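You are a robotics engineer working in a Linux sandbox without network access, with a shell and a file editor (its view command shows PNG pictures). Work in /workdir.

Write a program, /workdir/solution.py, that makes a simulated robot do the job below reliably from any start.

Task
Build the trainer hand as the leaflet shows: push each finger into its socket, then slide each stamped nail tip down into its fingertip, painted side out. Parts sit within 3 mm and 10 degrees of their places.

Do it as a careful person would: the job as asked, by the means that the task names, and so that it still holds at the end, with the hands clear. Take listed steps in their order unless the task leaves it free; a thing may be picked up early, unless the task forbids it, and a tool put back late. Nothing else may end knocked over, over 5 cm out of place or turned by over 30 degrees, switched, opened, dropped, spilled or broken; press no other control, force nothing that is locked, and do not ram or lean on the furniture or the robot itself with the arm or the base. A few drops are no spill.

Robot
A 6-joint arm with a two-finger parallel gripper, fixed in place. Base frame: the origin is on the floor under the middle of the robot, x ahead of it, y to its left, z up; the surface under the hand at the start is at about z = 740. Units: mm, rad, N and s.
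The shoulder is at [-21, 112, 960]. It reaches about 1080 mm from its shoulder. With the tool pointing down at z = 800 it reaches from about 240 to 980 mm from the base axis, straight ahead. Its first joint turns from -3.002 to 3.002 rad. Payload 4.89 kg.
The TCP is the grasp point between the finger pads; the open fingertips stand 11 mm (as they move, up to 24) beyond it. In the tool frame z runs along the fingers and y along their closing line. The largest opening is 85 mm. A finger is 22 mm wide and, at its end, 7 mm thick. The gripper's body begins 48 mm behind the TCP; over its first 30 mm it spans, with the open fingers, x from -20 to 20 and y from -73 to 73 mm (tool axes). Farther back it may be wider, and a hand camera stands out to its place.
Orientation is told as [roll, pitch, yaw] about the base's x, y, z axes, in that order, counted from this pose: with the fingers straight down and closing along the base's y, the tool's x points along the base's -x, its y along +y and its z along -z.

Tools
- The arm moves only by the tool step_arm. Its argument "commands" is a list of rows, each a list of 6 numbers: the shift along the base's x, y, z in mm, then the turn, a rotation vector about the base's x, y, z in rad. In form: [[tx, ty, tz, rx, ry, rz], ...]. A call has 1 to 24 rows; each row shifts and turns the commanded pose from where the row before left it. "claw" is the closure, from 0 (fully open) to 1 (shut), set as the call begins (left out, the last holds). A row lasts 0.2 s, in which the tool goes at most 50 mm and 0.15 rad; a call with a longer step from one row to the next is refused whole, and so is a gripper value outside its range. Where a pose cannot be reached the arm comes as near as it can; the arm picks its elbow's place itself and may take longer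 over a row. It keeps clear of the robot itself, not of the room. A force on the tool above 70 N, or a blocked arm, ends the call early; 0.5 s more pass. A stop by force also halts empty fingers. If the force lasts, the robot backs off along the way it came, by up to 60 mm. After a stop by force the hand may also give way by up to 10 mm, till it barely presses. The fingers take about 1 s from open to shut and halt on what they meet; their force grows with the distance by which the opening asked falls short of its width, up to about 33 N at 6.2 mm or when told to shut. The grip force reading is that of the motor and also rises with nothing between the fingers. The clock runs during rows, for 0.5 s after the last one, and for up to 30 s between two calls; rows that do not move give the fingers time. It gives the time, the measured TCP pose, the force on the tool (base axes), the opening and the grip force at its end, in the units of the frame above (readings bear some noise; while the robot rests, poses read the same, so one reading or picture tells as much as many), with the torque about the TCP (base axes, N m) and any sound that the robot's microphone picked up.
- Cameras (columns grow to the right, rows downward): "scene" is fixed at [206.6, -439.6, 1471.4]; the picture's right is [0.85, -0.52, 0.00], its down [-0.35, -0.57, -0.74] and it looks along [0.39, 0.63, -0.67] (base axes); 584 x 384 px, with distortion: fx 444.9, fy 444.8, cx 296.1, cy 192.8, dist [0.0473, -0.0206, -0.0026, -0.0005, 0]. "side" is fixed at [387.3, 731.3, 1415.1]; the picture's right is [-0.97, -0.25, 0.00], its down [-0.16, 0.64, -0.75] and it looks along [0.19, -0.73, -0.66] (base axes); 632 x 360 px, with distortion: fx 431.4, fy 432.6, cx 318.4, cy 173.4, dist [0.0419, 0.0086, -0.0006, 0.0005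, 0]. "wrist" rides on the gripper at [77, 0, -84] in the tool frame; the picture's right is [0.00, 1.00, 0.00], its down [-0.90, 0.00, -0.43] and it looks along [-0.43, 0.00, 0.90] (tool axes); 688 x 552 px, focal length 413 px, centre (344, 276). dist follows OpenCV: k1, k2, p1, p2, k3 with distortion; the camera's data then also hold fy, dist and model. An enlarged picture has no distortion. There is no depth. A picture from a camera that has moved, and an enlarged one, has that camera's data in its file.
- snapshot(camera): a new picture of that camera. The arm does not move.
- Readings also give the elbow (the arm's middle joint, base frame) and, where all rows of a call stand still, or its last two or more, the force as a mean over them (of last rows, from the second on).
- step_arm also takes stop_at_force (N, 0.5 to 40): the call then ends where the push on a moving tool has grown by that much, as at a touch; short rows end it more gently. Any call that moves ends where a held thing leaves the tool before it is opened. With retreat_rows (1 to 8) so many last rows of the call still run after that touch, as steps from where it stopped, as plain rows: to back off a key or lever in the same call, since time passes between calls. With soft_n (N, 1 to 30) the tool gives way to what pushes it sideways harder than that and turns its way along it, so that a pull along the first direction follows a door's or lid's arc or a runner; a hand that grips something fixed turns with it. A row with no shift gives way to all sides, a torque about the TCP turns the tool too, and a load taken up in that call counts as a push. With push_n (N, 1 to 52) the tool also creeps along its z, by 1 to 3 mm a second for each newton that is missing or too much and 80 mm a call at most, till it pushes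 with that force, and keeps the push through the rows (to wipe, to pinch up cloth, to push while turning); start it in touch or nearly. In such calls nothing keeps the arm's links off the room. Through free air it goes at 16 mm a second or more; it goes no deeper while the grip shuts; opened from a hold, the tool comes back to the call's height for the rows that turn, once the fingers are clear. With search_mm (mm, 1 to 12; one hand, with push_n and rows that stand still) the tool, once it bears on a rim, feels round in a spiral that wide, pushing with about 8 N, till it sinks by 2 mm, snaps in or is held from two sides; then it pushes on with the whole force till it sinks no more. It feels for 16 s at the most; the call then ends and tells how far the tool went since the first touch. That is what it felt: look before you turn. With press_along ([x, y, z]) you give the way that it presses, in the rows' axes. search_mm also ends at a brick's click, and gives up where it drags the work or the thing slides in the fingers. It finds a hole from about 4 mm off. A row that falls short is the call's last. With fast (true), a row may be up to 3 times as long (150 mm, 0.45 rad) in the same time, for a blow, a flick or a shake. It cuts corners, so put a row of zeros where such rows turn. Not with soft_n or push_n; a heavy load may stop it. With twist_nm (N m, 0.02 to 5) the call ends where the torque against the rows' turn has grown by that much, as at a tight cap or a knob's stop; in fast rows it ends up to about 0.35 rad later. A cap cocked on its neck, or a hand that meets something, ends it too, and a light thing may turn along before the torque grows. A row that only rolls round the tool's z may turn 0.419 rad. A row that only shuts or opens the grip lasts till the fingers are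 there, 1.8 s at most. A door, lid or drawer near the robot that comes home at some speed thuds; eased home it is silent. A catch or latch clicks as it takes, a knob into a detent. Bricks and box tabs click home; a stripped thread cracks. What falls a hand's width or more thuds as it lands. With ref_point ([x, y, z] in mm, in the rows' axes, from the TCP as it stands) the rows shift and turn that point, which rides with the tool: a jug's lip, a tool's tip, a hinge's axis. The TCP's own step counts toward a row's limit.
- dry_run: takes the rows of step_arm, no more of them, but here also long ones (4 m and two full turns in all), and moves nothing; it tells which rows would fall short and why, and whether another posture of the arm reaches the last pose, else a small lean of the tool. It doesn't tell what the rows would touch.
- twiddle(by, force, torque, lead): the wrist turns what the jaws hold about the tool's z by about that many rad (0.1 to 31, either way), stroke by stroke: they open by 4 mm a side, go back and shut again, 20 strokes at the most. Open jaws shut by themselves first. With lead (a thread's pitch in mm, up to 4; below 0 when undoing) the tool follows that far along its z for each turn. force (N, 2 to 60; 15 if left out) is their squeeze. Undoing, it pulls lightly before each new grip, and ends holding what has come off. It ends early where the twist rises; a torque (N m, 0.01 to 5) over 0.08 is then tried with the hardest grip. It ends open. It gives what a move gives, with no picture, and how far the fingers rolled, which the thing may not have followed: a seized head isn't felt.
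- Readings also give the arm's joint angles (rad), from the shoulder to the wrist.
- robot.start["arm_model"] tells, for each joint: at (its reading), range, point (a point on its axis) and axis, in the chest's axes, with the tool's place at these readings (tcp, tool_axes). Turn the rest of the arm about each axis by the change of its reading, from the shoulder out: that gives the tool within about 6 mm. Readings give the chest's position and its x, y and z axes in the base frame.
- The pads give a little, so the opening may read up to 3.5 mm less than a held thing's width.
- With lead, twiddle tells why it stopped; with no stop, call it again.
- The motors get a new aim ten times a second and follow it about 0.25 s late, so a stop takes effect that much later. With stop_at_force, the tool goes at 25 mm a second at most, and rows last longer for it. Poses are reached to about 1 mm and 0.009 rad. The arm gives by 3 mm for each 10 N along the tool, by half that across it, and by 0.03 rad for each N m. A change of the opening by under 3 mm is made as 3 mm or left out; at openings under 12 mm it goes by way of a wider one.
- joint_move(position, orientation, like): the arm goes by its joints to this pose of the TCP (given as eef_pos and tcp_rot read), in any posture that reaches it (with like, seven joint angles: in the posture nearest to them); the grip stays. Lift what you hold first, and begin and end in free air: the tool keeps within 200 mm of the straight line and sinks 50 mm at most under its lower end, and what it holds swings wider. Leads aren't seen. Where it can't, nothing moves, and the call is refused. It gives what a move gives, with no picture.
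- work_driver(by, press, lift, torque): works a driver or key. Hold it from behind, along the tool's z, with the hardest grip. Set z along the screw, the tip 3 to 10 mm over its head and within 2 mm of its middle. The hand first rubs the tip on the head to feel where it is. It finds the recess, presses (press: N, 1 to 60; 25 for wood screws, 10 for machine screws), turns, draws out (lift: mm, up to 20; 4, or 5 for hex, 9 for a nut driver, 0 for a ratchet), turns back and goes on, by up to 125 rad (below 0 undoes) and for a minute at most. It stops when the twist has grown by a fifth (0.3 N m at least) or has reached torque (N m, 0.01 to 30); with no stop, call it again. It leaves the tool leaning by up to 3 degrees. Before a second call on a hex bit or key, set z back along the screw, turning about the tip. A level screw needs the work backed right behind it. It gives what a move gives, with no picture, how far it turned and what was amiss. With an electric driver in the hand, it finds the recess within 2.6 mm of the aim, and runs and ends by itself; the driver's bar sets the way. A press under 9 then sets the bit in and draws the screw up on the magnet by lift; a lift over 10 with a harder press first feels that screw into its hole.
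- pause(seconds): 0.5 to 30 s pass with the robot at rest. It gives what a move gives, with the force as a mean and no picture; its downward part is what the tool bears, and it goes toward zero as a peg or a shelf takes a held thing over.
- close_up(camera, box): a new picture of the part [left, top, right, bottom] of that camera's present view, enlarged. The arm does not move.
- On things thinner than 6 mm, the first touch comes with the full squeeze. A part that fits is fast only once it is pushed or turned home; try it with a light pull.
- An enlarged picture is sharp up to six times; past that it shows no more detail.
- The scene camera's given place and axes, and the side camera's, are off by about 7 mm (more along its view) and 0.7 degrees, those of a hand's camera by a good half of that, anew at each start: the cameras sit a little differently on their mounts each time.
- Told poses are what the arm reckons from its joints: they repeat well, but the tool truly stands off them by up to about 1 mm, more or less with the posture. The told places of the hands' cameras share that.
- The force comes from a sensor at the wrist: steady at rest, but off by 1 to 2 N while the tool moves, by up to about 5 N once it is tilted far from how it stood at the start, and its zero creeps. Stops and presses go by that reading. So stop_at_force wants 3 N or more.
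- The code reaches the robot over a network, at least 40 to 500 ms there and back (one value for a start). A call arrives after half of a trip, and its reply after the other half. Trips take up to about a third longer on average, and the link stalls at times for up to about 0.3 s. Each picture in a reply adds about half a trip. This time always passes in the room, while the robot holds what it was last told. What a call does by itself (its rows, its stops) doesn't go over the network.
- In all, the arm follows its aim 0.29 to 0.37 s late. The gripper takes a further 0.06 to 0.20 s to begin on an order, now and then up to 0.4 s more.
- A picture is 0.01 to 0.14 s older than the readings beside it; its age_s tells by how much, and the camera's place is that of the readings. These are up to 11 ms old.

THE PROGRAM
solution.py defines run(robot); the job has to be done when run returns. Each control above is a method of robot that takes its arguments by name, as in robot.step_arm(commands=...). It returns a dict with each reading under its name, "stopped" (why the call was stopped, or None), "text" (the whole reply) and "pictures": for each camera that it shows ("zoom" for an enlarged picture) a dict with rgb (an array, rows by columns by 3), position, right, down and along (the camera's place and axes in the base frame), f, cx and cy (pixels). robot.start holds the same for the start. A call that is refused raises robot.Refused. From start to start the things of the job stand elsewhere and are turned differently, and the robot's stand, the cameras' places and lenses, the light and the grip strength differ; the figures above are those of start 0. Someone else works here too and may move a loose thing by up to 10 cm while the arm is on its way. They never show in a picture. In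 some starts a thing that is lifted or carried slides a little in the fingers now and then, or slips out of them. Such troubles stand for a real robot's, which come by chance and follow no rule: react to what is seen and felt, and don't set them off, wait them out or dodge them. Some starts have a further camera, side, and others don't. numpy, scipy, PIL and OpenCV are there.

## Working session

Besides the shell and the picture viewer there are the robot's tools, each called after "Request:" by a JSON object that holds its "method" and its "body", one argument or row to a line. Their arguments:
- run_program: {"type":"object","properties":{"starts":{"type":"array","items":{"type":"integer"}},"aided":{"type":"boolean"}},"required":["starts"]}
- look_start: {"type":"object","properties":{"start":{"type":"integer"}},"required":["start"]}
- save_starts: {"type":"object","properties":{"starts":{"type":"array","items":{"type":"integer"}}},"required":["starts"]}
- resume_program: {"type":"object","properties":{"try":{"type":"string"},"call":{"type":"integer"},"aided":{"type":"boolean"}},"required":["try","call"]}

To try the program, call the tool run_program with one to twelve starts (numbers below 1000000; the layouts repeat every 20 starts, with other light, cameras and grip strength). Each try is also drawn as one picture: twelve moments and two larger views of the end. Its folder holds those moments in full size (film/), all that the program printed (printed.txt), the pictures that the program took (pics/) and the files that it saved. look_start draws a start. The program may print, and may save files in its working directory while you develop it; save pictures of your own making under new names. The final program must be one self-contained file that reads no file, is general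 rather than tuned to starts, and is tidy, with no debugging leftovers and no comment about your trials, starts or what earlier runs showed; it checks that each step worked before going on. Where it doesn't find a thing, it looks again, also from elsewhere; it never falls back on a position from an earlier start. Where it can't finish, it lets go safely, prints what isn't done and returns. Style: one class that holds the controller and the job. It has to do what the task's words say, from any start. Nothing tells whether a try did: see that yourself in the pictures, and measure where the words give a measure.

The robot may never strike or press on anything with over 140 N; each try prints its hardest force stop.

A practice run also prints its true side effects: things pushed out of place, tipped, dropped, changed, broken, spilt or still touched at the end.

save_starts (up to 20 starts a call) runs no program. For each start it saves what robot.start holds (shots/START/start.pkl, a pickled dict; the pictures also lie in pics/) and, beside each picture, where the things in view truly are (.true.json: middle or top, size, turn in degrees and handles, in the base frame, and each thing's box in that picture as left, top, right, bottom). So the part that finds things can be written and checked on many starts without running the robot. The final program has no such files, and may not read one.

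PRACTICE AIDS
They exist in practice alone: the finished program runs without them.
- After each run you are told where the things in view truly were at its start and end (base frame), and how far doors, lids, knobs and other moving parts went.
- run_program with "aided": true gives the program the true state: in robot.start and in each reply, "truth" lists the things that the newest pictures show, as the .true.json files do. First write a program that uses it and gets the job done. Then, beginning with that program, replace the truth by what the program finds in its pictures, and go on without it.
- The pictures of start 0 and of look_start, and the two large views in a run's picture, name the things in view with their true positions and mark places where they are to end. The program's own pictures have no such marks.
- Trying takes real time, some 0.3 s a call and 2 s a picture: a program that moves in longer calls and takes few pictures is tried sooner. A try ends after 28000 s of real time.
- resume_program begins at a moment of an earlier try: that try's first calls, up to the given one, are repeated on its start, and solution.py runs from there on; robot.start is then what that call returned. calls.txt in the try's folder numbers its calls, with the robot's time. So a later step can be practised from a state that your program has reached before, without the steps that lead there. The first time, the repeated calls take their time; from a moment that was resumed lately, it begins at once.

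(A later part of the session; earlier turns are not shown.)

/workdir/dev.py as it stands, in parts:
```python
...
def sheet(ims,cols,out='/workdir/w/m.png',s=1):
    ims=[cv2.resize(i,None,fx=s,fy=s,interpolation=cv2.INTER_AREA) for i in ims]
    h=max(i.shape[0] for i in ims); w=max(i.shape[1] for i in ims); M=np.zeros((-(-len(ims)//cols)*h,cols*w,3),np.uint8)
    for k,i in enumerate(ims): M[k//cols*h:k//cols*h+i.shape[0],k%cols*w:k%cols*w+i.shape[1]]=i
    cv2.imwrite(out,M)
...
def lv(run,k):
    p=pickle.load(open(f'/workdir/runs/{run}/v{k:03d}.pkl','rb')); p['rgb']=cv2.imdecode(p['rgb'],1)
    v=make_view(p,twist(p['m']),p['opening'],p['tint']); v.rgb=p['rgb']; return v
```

Request:
{"method": "run_program", "body": {
  "starts": [80,81,82,83,84,85,86,87]
}}

```text
start 80: the program ran to its end; ended at 1006 s after 445 calls; force stops 0; side effects: none; picture: runs/048_start80/film.png
truly, at the start (base frame, mm): trainer long finger middle [575.0, 364.0, 798.0], turned -76.0 degrees; trainer thumb middle [531.0, 339.0, 758.0], turned -51.0 degrees; trainer medium finger middle [575.0, 280.0, 791.0], turned -112.0 degrees; trainer little finger middle [575.0, 238.0, 784.0], turned -82.0 degrees; trainer medium finger middle [575.0, 196.0, 791.0], turned -65.0 degrees; blue swirl nail tip middle [573.0, -31.0, 765.0], turned -90.0 degrees; white snowflake nail tip middle [573.0, -73.0, 765.0], turned -90.0 degrees; blue swirl nail tip middle [573.0, -115.0, 765.0], turned -90.0 degrees; teal penguin nail tip middle [573.0, -157.0, 765.0], turned -90.0 degrees; blue swirl nail tip middle [573.0, -199.0, 765.0], turned -90.0 degrees; trainer palm middle [595.0, 81.0, 798.0], turned -90.0 degrees; blue parts board middle [595.0, 80.0, 752.0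], turned -90.0 degrees; trainer hand leaflet middle [862.0, 112.0, 873.0], turned -80.0 degrees
truly, at the end (base frame, mm): trainer long finger middle [596.0, 88.0, 882.0], turned -90.0 degrees; trainer thumb middle [596.0, 144.0, 829.0], turned -90.0 degrees; trainer medium finger middle [595.0, 62.0, 875.0], turned -90.0 degrees; trainer little finger middle [595.0, 36.0, 868.0], turned -90.0 degrees; trainer medium finger middle [595.0, 114.0, 875.0], turned -90.0 degrees; blue swirl nail tip middle [590.0, 36.0, 906.0], turned -90.0 degrees; white snowflake nail tip middle [590.0, 62.0, 920.0], turned -90.0 degrees; blue swirl nail tip middle [590.0, 114.0, 920.0], turned -90.0 degrees; teal penguin nail tip middle [590.0, 144.0, 862.0], turned -90.0 degrees; blue swirl nail tip middle [590.0, 88.0, 934.0], turned -90.0 degrees; trainer palm middle [595.0, 81.0, 798.0], turned -90.0 degrees; blue parts board middle [595.0, 80.0, 752.0], turned -90.0 degrees; trainer hand leaflet middle [862.0, 112.0, 873.0], turned -80.0 degrees
Setback: the thumb slipped out of the jaws
DROP blue s [-10.  -3. 210.]
Setback: slip
DROP blue s [ -22. -279.   35.]
DROP blue s [-180. -166.   -4.]
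Setback: the jaws met something on their way to the blue swirl nail tip
clock 1006.2 real 1502 cpu 73 pictures 87

start 81: the program ran to its end; ended at 822 s after 434 calls; force stops 0; side effects: none; picture: runs/048_start81/film.png
truly, at the start (base frame, mm): trainer long finger middle [625.0, 314.0, 798.0], turned -76.0 degrees; trainer thumb middle [705.0, 307.0, 758.0], turned -74.0 degrees; trainer medium finger middle [625.0, 230.0, 791.0], turned -112.0 degrees; trainer little finger middle [625.0, 188.0, 784.0], turned -82.0 degrees; trainer medium finger middle [625.0, 146.0, 791.0], turned -65.0 degrees; blue swirl nail tip middle [623.0, -81.0, 765.0], turned -90.0 degrees; white snowflake nail tip middle [623.0, -123.0, 765.0], turned -90.0 degrees; blue swirl nail tip middle [623.0, -165.0, 765.0], turned -90.0 degrees; teal penguin nail tip middle [623.0, -207.0, 765.0], turned -90.0 degrees; blue swirl nail tip middle [623.0, -249.0, 765.0], turned -90.0 degrees; trainer palm middle [645.0, 31.0, 798.0], turned -90.0 degrees; blue parts board middle [645.0, 30.0, 752.0], turned -90.0 degrees
truly, at the end (base frame, mm): trainer long finger middle [645.0, 38.0, 882.0], turned -90.0 degrees; trainer thumb middle [646.0, 94.0, 829.0], turned -90.0 degrees; trainer medium finger middle [645.0, 12.0, 875.0], turned -90.0 degrees; trainer little finger middle [645.0, -14.0, 868.0], turned -90.0 degrees; trainer medium finger middle [646.0, 63.0, 875.0], turned -90.0 degrees; blue swirl nail tip middle [640.0, 63.0, 920.0], turned -90.0 degrees; white snowflake nail tip middle [640.0, 12.0, 920.0], turned -91.0 degrees; blue swirl nail tip middle [640.0, 37.0, 934.0], turned -90.0 degrees; teal penguin nail tip middle [640.0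, 95.0, 862.0], turned -90.0 degrees; blue swirl nail tip middle [640.0, -14.0, 906.0], turned -90.0 degrees; trainer palm middle [645.0, 31.0, 798.0], turned -90.0 degrees; blue parts board middle [645.0, 30.0, 752.0], turned -90.0 degrees
DROP medium [-16. 157. 211.]
Setback: slip
DROP teal p [ -23. -237.  212.]
clock 821.7 real 1297 cpu 52 pictures 77

start 82: the program ran to its end; ended at 775 s after 347 calls; force stops 0; side effects: none; picture: runs/048_start82/film.png
truly, at the start (base frame, mm): trainer long finger middle [575.0, 414.0, 798.0], turned -76.0 degrees; trainer thumb middle [519.0, 344.0, 758.0], turned -134.0 degrees; trainer medium finger middle [575.0, 330.0, 791.0], turned -112.0 degrees; trainer little finger middle [575.0, 288.0, 784.0], turned -82.0 degrees; trainer medium finger middle [575.0, 246.0, 791.0], turned -65.0 degrees; blue swirl nail tip middle [573.0, 19.0, 765.0], turned -90.0 degrees; white snowflake nail tip middle [573.0, -23.0, 765.0], turned -90.0 degrees; blue swirl nail tip middle [573.0, -65.0, 765.0], turned -90.0 degrees; teal penguin nail tip middle [573.0, -107.0, 765.0], turned -90.0 degrees; blue swirl nail tip middle [573.0, -149.0, 765.0], turned -90.0 degrees; trainer palm middle [595.0, 131.0, 798.0], turned -90.0 degrees; trainer hand leaflet middle [863.0, 82.0, 873.0], turned -102.0 degrees; blue parts board middle [595.0, 130.0, 752.0], turned -90.0 degrees
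truly, at the end (base frame, mm): trainer long finger middle [595.0, 138.0, 882.0], turned -89.0 degrees; trainer thumb middle [595.0, 195.0, 829.0], turned -90.0 degrees; trainer medium finger middle [595.0, 112.0, 875.0], turned -91.0 degrees; trainer little finger middle [595.0, 87.0, 868.0], turned -90.0 degrees; trainer medium finger middle [595.0, 164.0, 875.0], turned -90.0 degrees; blue swirl nail tip middle [590.0, 164.0, 920.0], turned -90.0 degrees; white snowflake nail tip middle [590.0, 112.0, 920.0], turned -91.0 degrees; blue swirl nail tip middle [589.0, 138.0, 934.0], turned -88.0 degrees; teal penguin nail tip middle [590.0, 195.0, 862.0], turned -90.0 degrees; blue swirl nail tip middle [590.0, 86.0, 906.0], turned -90.0 degrees; trainer palm middle [595.0, 131.0, 798.0], turned -90.0 degrees; blue parts board middle [595.0, 130.0, 752.0], turned -90.0 degrees; trainer hand leaflet middle [863.0, 82.0, 873.0], turned -102.0 degrees
DROP thumb [ -3. 125. 176.]
Setback: slip
DROP long f [  1.   8. 136.]
DROP medium [ -0. -18. 135.]
clock 775.0 real 1127 cpu 42 pictures 70

start 83: the program ran to its end; ended at 927 s after 461 calls; force stops 0; side effects: none; picture: runs/048_start83/film.png
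truly, at the start (base frame, mm): trainer long finger middle [575.0, 464.0, 798.0], turned -76.0 degrees; trainer thumb middle [615.0, 440.0, 758.0], turned -162.0 degrees; trainer medium finger middle [575.0, 380.0, 791.0], turned -112.0 degrees; trainer little finger middle [575.0, 338.0, 784.0], turned -82.0 degrees; trainer medium finger middle [575.0, 296.0, 791.0], turned -65.0 degrees; blue swirl nail tip middle [573.0, 69.0, 765.0], turned -90.0 degrees; white snowflake nail tip middle [573.0, 27.0, 765.0], turned -90.0 degrees; blue swirl nail tip middle [573.0, -15.0, 765.0], turned -90.0 degrees; teal penguin nail tip middle [573.0, -57.0, 765.0], turned -90.0 degrees; blue swirl nail tip middle [573.0, -99.0, 765.0], turned -90.0 degrees; trainer palm middle [595.0, 181.0, 798.0], turned -90.0 degrees; blue parts board middle [595.0, 180.0, 752.0], turned -90.0 degrees
truly, at the end (base frame, mm): trainer long finger middle [595.0, 188.0, 882.0], turned -90.0 degrees; trainer thumb middle [595.0, 244.0, 829.0], turned -90.0 degrees; trainer medium finger middle [595.0, 162.0, 875.0], turned -90.0 degrees; trainer little finger middle [595.0, 137.0, 868.0], turned -90.0 degrees; trainer medium finger middle [595.0, 214.0, 875.0], turned -90.0 degrees; blue swirl nail tip middle [589.0, 137.0, 906.0], turned -90.0 degrees; white snowflake nail tip middle [589.0, 162.0, 920.0], turned -90.0 degrees; blue swirl nail tip middle [589.0, 214.0, 920.0], turned -90.0 degrees; teal penguin nail tip middle [589.0, 244.0, 862.0], turned -90.0 degrees; blue swirl nail tip middle [589.0, 188.0, 934.0], turned -91.0 degrees; trainer palm middle [595.0, 181.0, 798.0], turned -90.0 degrees; blue parts board middle [595.0, 180.0, 752.0], turned -90.0 degrees; trainer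 hand leaflet middle [877.0, 197.0, 873.0], turned -98.0 degrees
DROP thumb [ 28. 230.  54.]
Setback: slip
DROP medium [ -8.  70. 210.]
DROP blue s [-14. -39. 210.]
clock 927.1 real 1345 cpu 54 pictures 85

start 84: the program ran to its end; ended at 634 s after 323 calls; force stops 0; side effects: none; picture: runs/048_start84/film.png
truly, at the start (base frame, mm): trainer long finger middle [575.0, 314.0, 798.0], turned -76.0 degrees; trainer thumb middle [515.0, 190.0, 758.0], turned 28.0 degrees; trainer medium finger middle [575.0, 230.0, 791.0], turned -112.0 degrees; trainer little finger middle [575.0, 188.0, 784.0], turned -82.0 degrees; trainer medium finger middle [575.0, 146.0, 791.0], turned -65.0 degrees; blue swirl nail tip middle [573.0, -81.0, 765.0], turned -90.0 degrees; white snowflake nail tip middle [573.0, -123.0, 765.0], turned -90.0 degrees; blue swirl nail tip middle [573.0, -165.0, 765.0], turned -90.0 degrees; teal penguin nail tip middle [573.0, -207.0, 765.0], turned -90.0 degrees; blue swirl nail tip middle [573.0, -249.0, 765.0], turned -90.0 degrees; trainer palm middle [595.0, 31.0, 798.0], turned -90.0 degrees; blue parts board middle [595.0, 30.0, 752.0], turned -90.0 degrees
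truly, at the end (base frame, mm): trainer long finger middle [595.0, 38.0, 882.0], turned -90.0 degrees; trainer thumb middle [595.0, 94.0, 829.0], turned -91.0 degrees; trainer medium finger middle [595.0, 13.0, 875.0], turned -90.0 degrees; trainer little finger middle [595.0, -13.0, 868.0], turned -90.0 degrees; trainer medium finger middle [595.0, 63.0, 875.0], turned -90.0 degrees; blue swirl nail tip middle [590.0, 63.0, 920.0], turned -90.0 degrees; white snowflake nail tip middle [589.0, 13.0, 920.0], turned -90.0 degrees; blue swirl nail tip middle [590.0, 38.0, 934.0], turned -90.0 degrees; teal penguin nail tip middle [590.0, 95.0, 862.0], turned -91.0 degrees; blue swirl nail tip middle [590.0, -13.0, 906.0], turned -90.0 degrees; trainer palm middle [595.0, 31.0, 798.0], turned -90.0 degrees; blue parts board middle [595.0, 30.0, 752.0], turned -90.0 degrees
DROP thumb [  0.  65. 101.]
Setback: slip
DROP teal p [ -22. -236.   35.]
DROP blue s [ -21. -195.   35.]
clock 634.4 real 918 cpu 39 pictures 61

start 85: the program ran to its end; ended at 968 s after 496 calls; force stops 0; side effects: none; picture: runs/048_start85/film.png
truly, at the start (base frame, mm): trainer long finger middle [625.0, 364.0, 798.0], turned -76.0 degrees; trainer thumb middle [714.0, 306.0, 758.0], turned 136.0 degrees; trainer medium finger middle [625.0, 280.0, 791.0], turned -112.0 degrees; trainer little finger middle [625.0, 238.0, 784.0], turned -82.0 degrees; trainer medium finger middle [625.0, 196.0, 791.0], turned -65.0 degrees; blue swirl nail tip middle [623.0, -31.0, 765.0], turned -90.0 degrees; white snowflake nail tip middle [623.0, -73.0, 765.0], turned -90.0 degrees; blue swirl nail tip middle [623.0, -115.0, 765.0], turned -90.0 degrees; teal penguin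 nail tip middle [623.0, -157.0, 765.0], turned -90.0 degrees; blue swirl nail tip middle [623.0, -199.0, 765.0], turned -90.0 degrees; trainer palm middle [645.0, 81.0, 798.0], turned -90.0 degrees; blue parts board middle [645.0, 80.0, 752.0], turned -90.0 degrees; trainer hand leaflet middle [929.0, 170.0, 873.0], turned -79.0 degrees
truly, at the end (base frame, mm): trainer long finger middle [646.0, 88.0, 882.0], turned -90.0 degrees; trainer thumb middle [646.0, 144.0, 829.0], turned -90.0 degrees; trainer medium finger middle [646.0, 62.0, 875.0], turned -90.0 degrees; trainer little finger middle [645.0, 37.0, 868.0], turned -90.0 degrees; trainer medium finger middle [646.0, 113.0, 875.0], turned -90.0 degrees; blue swirl nail tip middle [640.0, 113.0, 920.0], turned -90.0 degrees; white snowflake nail tip middle [640.0, 62.0, 920.0], turned -90.0 degrees; blue swirl nail tip middle [640.0, 87.0, 934.0], turned -90.0 degrees; teal penguin nail tip middle [640.0, 144.0, 862.0], turned -90.0 degrees; blue swirl nail tip middle [640.0, -157.0, 754.0], turned -2.0 degrees; trainer palm middle [645.0, 81.0, 798.0], turned -90.0 degrees; blue parts board middle [645.0, 80.0, 752.0], turned -90.0 degrees
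Setback: the thumb does not go into the rack
DROP teal p [ -4.  65. 124.]
Setback: slip
DROP blue s [ -20. -241.  197.]
Setback: no blue swirl nail tip is to be seen
Not done: the blue swirl nail tip (little)
clock 968.4 real 1516 cpu 127 pictures 142

start 86: the program ran to its end; ended at 1040 s after 558 calls; force stops 0; side effects: none; picture: runs/048_start86/film.png
truly, at the start (base frame, mm): trainer long finger middle [725.0, 364.0, 798.0], turned -76.0 degrees; trainer thumb middle [685.0, 344.0, 758.0], turned -31.0 degrees; trainer medium finger middle [725.0, 280.0, 791.0], turned -112.0 degrees; trainer little finger middle [725.0, 238.0, 784.0], turned -82.0 degrees; trainer medium finger middle [725.0, 196.0, 791.0], turned -65.0 degrees; blue swirl nail tip middle [723.0, -31.0, 765.0], turned -90.0 degrees; white snowflake nail tip middle [723.0, -73.0, 765.0], turned -90.0 degrees; blue swirl nail tip middle [723.0, -115.0, 765.0], turned -90.0 degrees; teal penguin nail tip middle [723.0, -157.0, 765.0], turned -90.0 degrees; blue swirl nail tip middle [723.0, -199.0, 765.0], turned -90.0 degrees; trainer palm middle [745.0, 81.0, 798.0], turned -90.0 degrees; blue parts board middle [745.0, 80.0, 752.0], turned -90.0 degrees
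truly, at the end (base frame, mm): trainer long finger middle [745.0, 88.0, 882.0], turned -90.0 degrees; trainer thumb middle [745.0, 144.0, 829.0], turned -90.0 degrees; trainer medium finger middle [745.0, 62.0, 875.0], turned -90.0 degrees; trainer little finger middle [745.0, 37.0, 868.0], turned -90.0 degrees; trainer medium finger middle [745.0, 114.0, 875.0], turned -90.0 degrees; blue swirl nail tip middle [739.0, 114.0, 920.0], turned -90.0 degrees; white snowflake nail tip middle [739.0, 62.0, 920.0], turned -90.0 degrees; blue swirl nail tip middle [739.0, 88.0, 934.0], turned -91.0 degrees; teal penguin nail tip middle [739.0, 144.0, 862.0], turned -90.0 degrees; blue swirl nail tip middle [701.0, -94.0, 760.0], turned -15.0 degrees; trainer palm middle [745.0, 81.0, 798.0], turned -90.0 degrees; blue parts board middle [745.0, 80.0, 752.0], turned -90.0 degrees; trainer hand leaflet middle [1012.0, 147.0, 873.0], turned -92.0 degrees
DROP medium [-19. 117.  37.]
Setback: slip
DROP blue s [ -22. -112.   35.]
DROP teal p [ -22. -236.   35.]
Setback: the blue swirl nail tip slipped out of the jaws
Setback: the jaws missed the blue swirl nail tip
Setback: no blue swirl nail tip is to be seen
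Not done: the blue swirl nail tip (little)
clock 1040.4 real 1530 cpu 139 pictures 163

start 87: the program ran to its end; ended at 846 s after 362 calls; force stops 0; side effects: none; picture: runs/048_start87/film.png
truly, at the start (base frame, mm): trainer long finger middle [725.0, 364.0, 798.0], turned -76.0 degrees; trainer thumb middle [815.0, 432.0, 750.0], turned 74.0 degrees; trainer medium finger middle [725.0, 280.0, 791.0], turned -112.0 degrees; trainer little finger middle [725.0, 238.0, 784.0], turned -82.0 degrees; trainer medium finger middle [725.0, 196.0, 791.0], turned -65.0 degrees; blue swirl nail tip middle [723.0, -31.0, 765.0], turned -90.0 degrees; white snowflake nail tip middle [723.0, -73.0, 765.0], turned -90.0 degrees; blue swirl nail tip middle [723.0, -115.0, 765.0], turned -90.0 degrees; teal penguin nail tip middle [723.0, -157.0, 765.0], turned -90.0 degrees; blue swirl nail tip middle [723.0, -199.0, 765.0], turned -90.0 degrees; trainer palm middle [745.0, 81.0, 798.0], turned -90.0 degrees
truly, at the end (base frame, mm): trainer long finger middle [746.0, 88.0, 882.0], turned -90.0 degrees; trainer thumb middle [745.0, 145.0, 829.0], turned -90.0 degrees; trainer medium finger middle [746.0, 62.0, 875.0], turned -90.0 degrees; trainer little finger middle [745.0, 37.0, 868.0], turned -91.0 degrees; trainer medium finger middle [746.0, 114.0, 875.0], turned -90.0 degrees; blue swirl nail tip middle [740.0, 114.0, 920.0], turned -90.0 degrees; white snowflake nail tip middle [740.0, 62.0, 920.0], turned -90.0 degrees; blue swirl nail tip middle [740.0, 88.0, 934.0], turned -90.0 degrees; teal penguin nail tip middle [713.0, -3.0, 750.0], turned -85.0 degrees; blue swirl nail tip middle [740.0, 38.0, 906.0], turned -92.0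 degrees; trainer palm middle [745.0, 81.0, 798.0], turned -90.0 degrees; blue parts board middle [745.0, 80.0, 752.0], turned -90.0 degrees
DROP blue s [ -23. -111.   34.]
Setback: slip
Setback: the teal penguin nail tip slipped out of the jaws
Setback: there is no room to take the teal penguin nail tip
Not done: the teal penguin nail tip (thumb)
clock 846.2 real 1297 cpu 102 pictures 89
```

```bash
cd /workdir; for s in 85 86 87; do echo == $s; grep -E "\] survey |\] sweep|!!|EASE|best lying|fit lying" runs/048_start$s/log.txt | tail -n +1 | cut -c1-190 | awk '{k=$0; sub(/^\[[0-9]+\]/,"",k); if(!(k in seen))print; seen[k]=1}' | tail -22; done; cat dev.py | head -40
```

```text
== 85
[38]    best lying_part thumb [693.89 283.35 755.84] 0.63
[38]    fit lying_part thumb [8, 9] [-0.09 -0.   -0.02  0.01  0.   -1.08] 0.64 63
[38] survey [646.32  80.44 747.54] 0.1 [646.25  74.98 747.94] 0.1 [('thumb', [75.0, 231.0, 11.0], 47, 2, 1.0)] missing []
[119]    best lying_part thumb [496.44 241.36 749.2 ] 0.68
[119]    fit lying_part thumb [14, 15] [-0.33  0.12 -0.04 -0.23 -0.28  3.79] 0.71 94
[172] !! Setback: the thumb does not go into the rack
[230] survey [646.    80.4  747.54] 0.1 [646.1   74.9  747.24] -0.1 [] missing []
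[475] !! DROP teal penguin nail tip [ -4.12  64.84 124.17]
[475] !! Setback: slip
[488] survey [645.78  80.74 747.54] 0.1 [646.28  75.15 747.57] -0.3 [] missing []
[585] !! DROP blue swirl nail tip [ -19.68 -240.74  196.5 ]
[634] survey [645.68  80.58 747.54] 0.1 [646.52  75.13 747.16] -0.3 [] missing ['blue s']
[634] !! Setback: no blue swirl nail tip is to be seen
[682] survey [645.96  80.61 747.54] 0.0 [646.25  74.99 747.1 ] -0.3 [] missing ['blue s']
[730] survey [645.72  80.64 747.54] 0.1 [646.22  74.92 747.14] -0.2 [] missing ['blue s']
[779] survey [645.75  80.84 747.54] 0.1 [646.4   75.25 747.23] -0.3 [] missing ['blue s']
[827] survey [645.66  80.79 747.54] 0.0 [646.28  74.82 747.16] -0.3 [] missing ['blue s']
[872] survey [645.97  80.95 747.54] 0.0 [646.26  75.34 747.08] -0.2 [] missing ['blue s']
[917] survey [645.94  80.82 747.54] 0.1 [646.31  74.85 747.13] -0.2 [] missing ['blue s']
[963] survey [645.91  80.76 747.54] 0.0 [646.53  74.87 747.19] -0.2 [] missing ['blue s']
[968] !! Not done: the blue swirl nail tip (little)
== 86
[79]    fit lying_part thumb [17, 18] [-0.09 -0.04  0.02  0.04  0.08  0.46] 0.66 74
[79] survey [744.72  78.26 748.37] 0.0 [744.84  73.65 748.25] 0.1 [('thumb', [-64.0, 257.0, 10.0], -121, -1, 1.0)] missing []
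[168]    best lying_part thumb [594.7  239.23 749.94] 0.66
[168]    fit lying_part thumb [24, 25] [-0.51  0.18 -0.1  -0.25 -0.29  5.58] 0.71 96
[406] !! DROP blue swirl nail tip [ -21.51 -111.67   35.36]
[420] survey [744.33  77.83 748.37] 0.1 [744.45  73.42 748.19] 0.4 [] missing []
[480] !! DROP teal penguin nail tip [ -22.21 -236.18   34.7 ]
[493] survey [744.31  77.78 748.37] 0.1 [744.6   73.31 748.16] 0.4 [] missing []
[631] !! Setback: the blue swirl nail tip slipped out of the jaws
[656]    best lying_part blue swirl nail tip [719.42 -95.32 769.63] 0.63
[656]    fit lying_part blue swirl nail tip [66, 67] [0.04 0.01 0.05 0.03 0.17] 0.62 32
[656] survey [744.4   78.   748.37] 0.1 [744.51  73.47 748.37] 0.4 [('blue s', [-38.0, -171.0, 10.0], 172, -35, 0.8)] missing []
[675] !! Setback: the jaws missed the blue swirl nail tip
[724] survey [744.32  78.1  748.37] 0.1 [744.69  73.43 748.41] 0.5 [] missing ['blue s']
[724] !! Setback: no blue swirl nail tip is to be seen
[775] survey [744.34  77.9  748.37] 0.1 [744.36  73.51 748.38] 0.4 [] missing ['blue s']
[829] survey [744.21  77.62 748.37] 0.0 [744.48  73.51 748.31] 0.5 [] missing ['blue s']
[880] survey [744.27  77.81 748.37] 0.1 [744.59  73.6  748.35] 0.6 [] missing ['blue s']
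[928] survey [743.99  77.97 748.37] 0.0 [744.6   73.45 748.48] 0.5 [] missing ['blue s']
[974] survey [744.02  77.9  748.37] 0.1 [744.61  73.72 748.42] 0.6 [] missing ['blue s']
[1035] survey [744.12  78.12 748.37] 0.1 [744.46  73.35 748.53] 0.4 [] missing ['blue s']
[1040] !! Not done: the blue swirl nail tip (little)
== 87
[530]    best lying_part teal penguin nail tip [731.27   0.31 750.38] 0.7
[530]    fit lying_part teal penguin nail tip [47, 48] [0.04 0.   0.03 0.04 0.38] 0.69 42
[530] survey [746.15  82.08 748.36] 0.1 [745.61  76.81 748.85] 0.3 [('teal p', [-32.0, -83.0, 2.0], -175, 0, 1.0)] missing []
[557]    best lying_part teal penguin nail tip [731.3    0.2  750.76] 0.71
[557]    fit lying_part teal penguin nail tip [52, 53] [ 0.05 -0.   -0.   -0.01  0.01] 0.7 44
[557] survey [746.22  82.21 748.36] 0.1 [746.05  76.62 748.85] 0.3 [('teal p', [-32.0, -84.0, 2.0], -175, 0, 1.0)] missing []
[585]    best lying_part teal penguin nail tip [731.29   0.43 749.99] 0.68
[585]    fit lying_part teal penguin nail tip [57, 58] [ 0.07 -0.   -0.03  0.   -0.09] 0.68 40
[585] survey [746.31  82.21 748.36] 0.1 [745.54  76.88 748.8 ] 0.3 [('teal p', [-32.0, -83.0, 2.0], -175, 0, 1.0)] missing []
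[613]    best lying_part teal penguin nail tip [731.26   0.17 750.78] 0.7
[613]    fit lying_part teal penguin nail tip [62, 63] [ 0.06 -0.   -0.01 -0.01  0.21] 0.69 43
[613] survey [745.98  82.16 748.36] 0.1 [745.74  76.72 748.83] 0.3 [('teal p', [-32.0, -83.0, 2.0], -175, 0, 1.0)] missing []
[641]    best lying_part teal penguin nail tip [731.18   0.28 750.93] 0.7
[641]    fit lying_part teal penguin nail tip [67, 68] [0.04 0.   0.01 0.   0.32] 0.69 42
[641] survey [745.99  82.16 748.36] 0.1 [745.8   76.74 748.87] 0.3 [('teal p', [-32.0, -83.0, 2.0], -175, 0, 1.0)] missing []
[670]    best lying_part teal penguin nail tip [731.48   0.42 749.95] 0.69
[670]    fit lying_part teal penguin nail tip [72, 73] [0.05 0.   0.09 0.02 0.29] 0.68 39
[670] survey [746.44  82.22 748.36] 0.1 [745.69  76.71 748.86] 0.4 [('teal p', [-32.0, -83.0, 2.0], -175, 0, 1.0)] missing []
[700]    best lying_part teal penguin nail tip [731.41   0.54 750.07] 0.68
[700]    fit lying_part teal penguin nail tip [77, 78] [0.04 0.   0.04 0.02 0.28] 0.67 40
[700] survey [746.17  81.98 748.36] 0.1 [745.7   76.96 748.81] 0.3 [('teal p', [-32.0, -83.0, 2.0], -175, 0, 1.0)] missing []
[846] !! Not done: the teal penguin nail tip (thumb)
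import sys,pickle,time; sys.path.insert(0,'/workdir/src')
from a_geo import *
np.set_printoptions(precision=2,suppress=True,linewidth=170)
def ld(f,m=np.zeros(6),opening=None):
    p=pickle.load(open(f if f.endswith('.pkl') else f+'.pkl','rb')); v=make_view(p,twist(m),opening or p.get('opening',85.1)); v.rgb=p['rgb']; v.B=p.get('B'); return v
def show(v,things,others=(),hand=True,s=1):
    im=cv2.resize(v.rgb[:,:,::-1],None,fx=s,fy=s,interpolation=cv2.INTER_CUBIC).copy(); eye=inv(v.pose)
    for sh,T in things:
        P,N,C,_=edge_points(v,sh,eye@T,carried(eye,list(others)+(v.hand if hand else [])))
        for (a,b),n in zip((project(v,apply(eye@T,P))+.5)*s-.5,N):
            cv2.line(im,(int(a*16),int(b*16)),(int((a+2*n[0])*16),int((b+2*n[1])*16)),(0,255,0),1,cv2.LINE_AA,4)
    return im
def sheet(ims,cols,out='/workdir/w/m.png',s=1):
    ims=[cv2.resize(i,None,fx=s,fy=s,interpolation=cv2.INTER_AREA) for i in ims]
    h=max(i.shape[0] for i in ims); w=max(i.shape[1] for i in ims); M=np.zeros((-(-len(ims)//cols)*h,cols*w,3),np.uint8)
    for k,i in enumerate(ims): M[k//cols*h:k//cols*h+i.shape[0],k%cols*w:k%cols*w+i.shape[1]]=i
    cv2.imwrite(out,M)
def resid(v,sh,M,blk=(),reach=.8):
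    p,n,c,_=edge_points(v,sh,M,blk)
    if not len(p): return p,np.zeros(0),np.zeros(0),n
    s=apply(M,p); sc=v.focal/s[:,2]; st=np.maximum(reach*sc/16,.4)
    e,w=edge_evidence(v,project(v,s),n,c,st); pull=e**2*np.exp(-.5*(w/(reach*sc[:,None]))**2); b=pull.argmax(1); r=np.arange(len(p))
    return p,w[r,b]/sc,e[r,b],n
def lv(run,k):
    p=pickle.load(open(f'/workdir/runs/{run}/v{k:03d}.pkl','rb')); p['rgb']=cv2.imdecode(p['rgb'],1)
    v=make_view(p,twist(p['m']),p['opening'],p['tint']); v.rgb=p['rgb']; return v
```

```bash
cd /workdir; grep "picture" runs/048_start85/log.txt | awk '{t=substr($1,2)+0; if(t>585&&t<636)print}' | cut -c1-70; echo; awk '{t=substr($1,2)+0; if(t>650&&t<726)print}' runs/048_start86/log.txt | grep -v "fit check\|measure_palm\|fit_in_hole\|board_in" | cut -c1-230 | head -30
```

```text
[591] picture 53 look [ 622.34   80.23 1153.25]
[593] picture 54 look [ 593.56   87.89 1027.67]
[597] picture 55 look [ 484.61 -114.36  928.44]
[609] picture 56 look [ 672.94  -39.53 1062.73]
[612] picture 57 look [ 672.29  260.89 1062.48]
[615] picture 58 look [ 462.55  -39.34 1063.14]
[618] picture 59 look [ 462.62  259.91 1062.92]
[622] picture 60 look [ 811.97  -69.15 1062.67]
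[626] picture 61 look [ 813.08  230.64 1063.31]
[629] picture 62 look [ 621.49  440.16 1062.59]
[634] picture 63 look [ 623.57 -249.54 1063.57]

[654] picture 66 look [758.84 -97.59 893.33]
[656] picture 67 look [ 703.94 -183.51  884.34]
[656]    best lying_part blue swirl nail tip [719.42 -95.32 769.63] 0.63
[656]    white lying 66 0.01 [719.42 -95.32 769.63]
[656]    fit lying_part blue swirl nail tip [66, 67] [0.04 0.01 0.05 0.03 0.17] 0.62 32
[656] survey [744.4   78.   748.37] 0.1 [744.51  73.47 748.37] 0.4 [('blue s', [-38.0, -171.0, 10.0], 172, -35, 0.8)] missing []
[663] picture 68 take_lying [694.98 -91.74 810.18]
[663]    fit take_lying blue swirl nail tip [68] [ 0.26 -0.35  1.  ] 0.72 23
[669]    feel 3.5 stopped in row 21: the force on the tool changed by as much as was asked; the commanded pose now lies on the row's line, as far along as the tool got [694.84 -91.2  772.47] [0.1, -0.6, 0.5] 20.0 foot 
[675] !! Setback: the jaws missed the blue swirl nail tip
[680] picture 69 look [ 721.23   78.52 1153.61]
[682] picture 70 look [ 691.79   84.25 1028.75]
[686] picture 71 look [ 584.02 -117.04  929.21]
[686]    white stand 71 0.19 [722.69 -32.97 747.12]
[686]    white stand 71 0.19 [722.73 -74.86 747.05]
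[686]    white stand 71 0.18 [ 722.79 -116.98  747.06]
[686]    white stand 71 0.18 [ 722.84 -158.97  747.02]
[686]    white stand 71 0.19 [ 722.89 -201.01  747.04]
[686]    white stand 71 0.19 [722.69 -32.97 747.12]
[686]    white stand 71 0.19 [722.73 -74.86 747.05]
[686]    white stand 71 0.18 [ 722.79 -116.98  747.06]
[686]    white stand 71 0.18 [ 722.84 -158.97  747.02]
[686]    white stand 71 0.19 [ 722.89 -201.01  747.04]
[697] picture 72 look [ 754.65 -101.12  893.34]
[700] picture 73 look [ 771.49  -42.35 1063.57]
[703] picture 74 look [ 771.02  257.91 1063.76]
[706] picture 75 look [ 561.3   -41.54 1063.7 ]
[709] picture 76 look [ 560.73  257.89 1063.84]
[713] picture 77 look [ 884.3   -64.46 1063.98]
[716] picture 78 look [ 856.71  222.67 1063.8 ]
```

```bash
cd /workdir; python - <<'E'
from dev import *
ims=[]
for run,ks in (('048_start85',[53,56,60,63]),('048_start86',[66,67,68,69,71,72]),('048_start87',[47,48])):
    for k in ks:
        i=lv(run,k).rgb[:,:,::-1].copy(); cv2.putText(i,f'{run[-2:]}/{k}',(5,30),0,1,(0,0,255),2); ims.append(i)
sheet(ims,4,s=.7)
E
```

```text
(no output)
```

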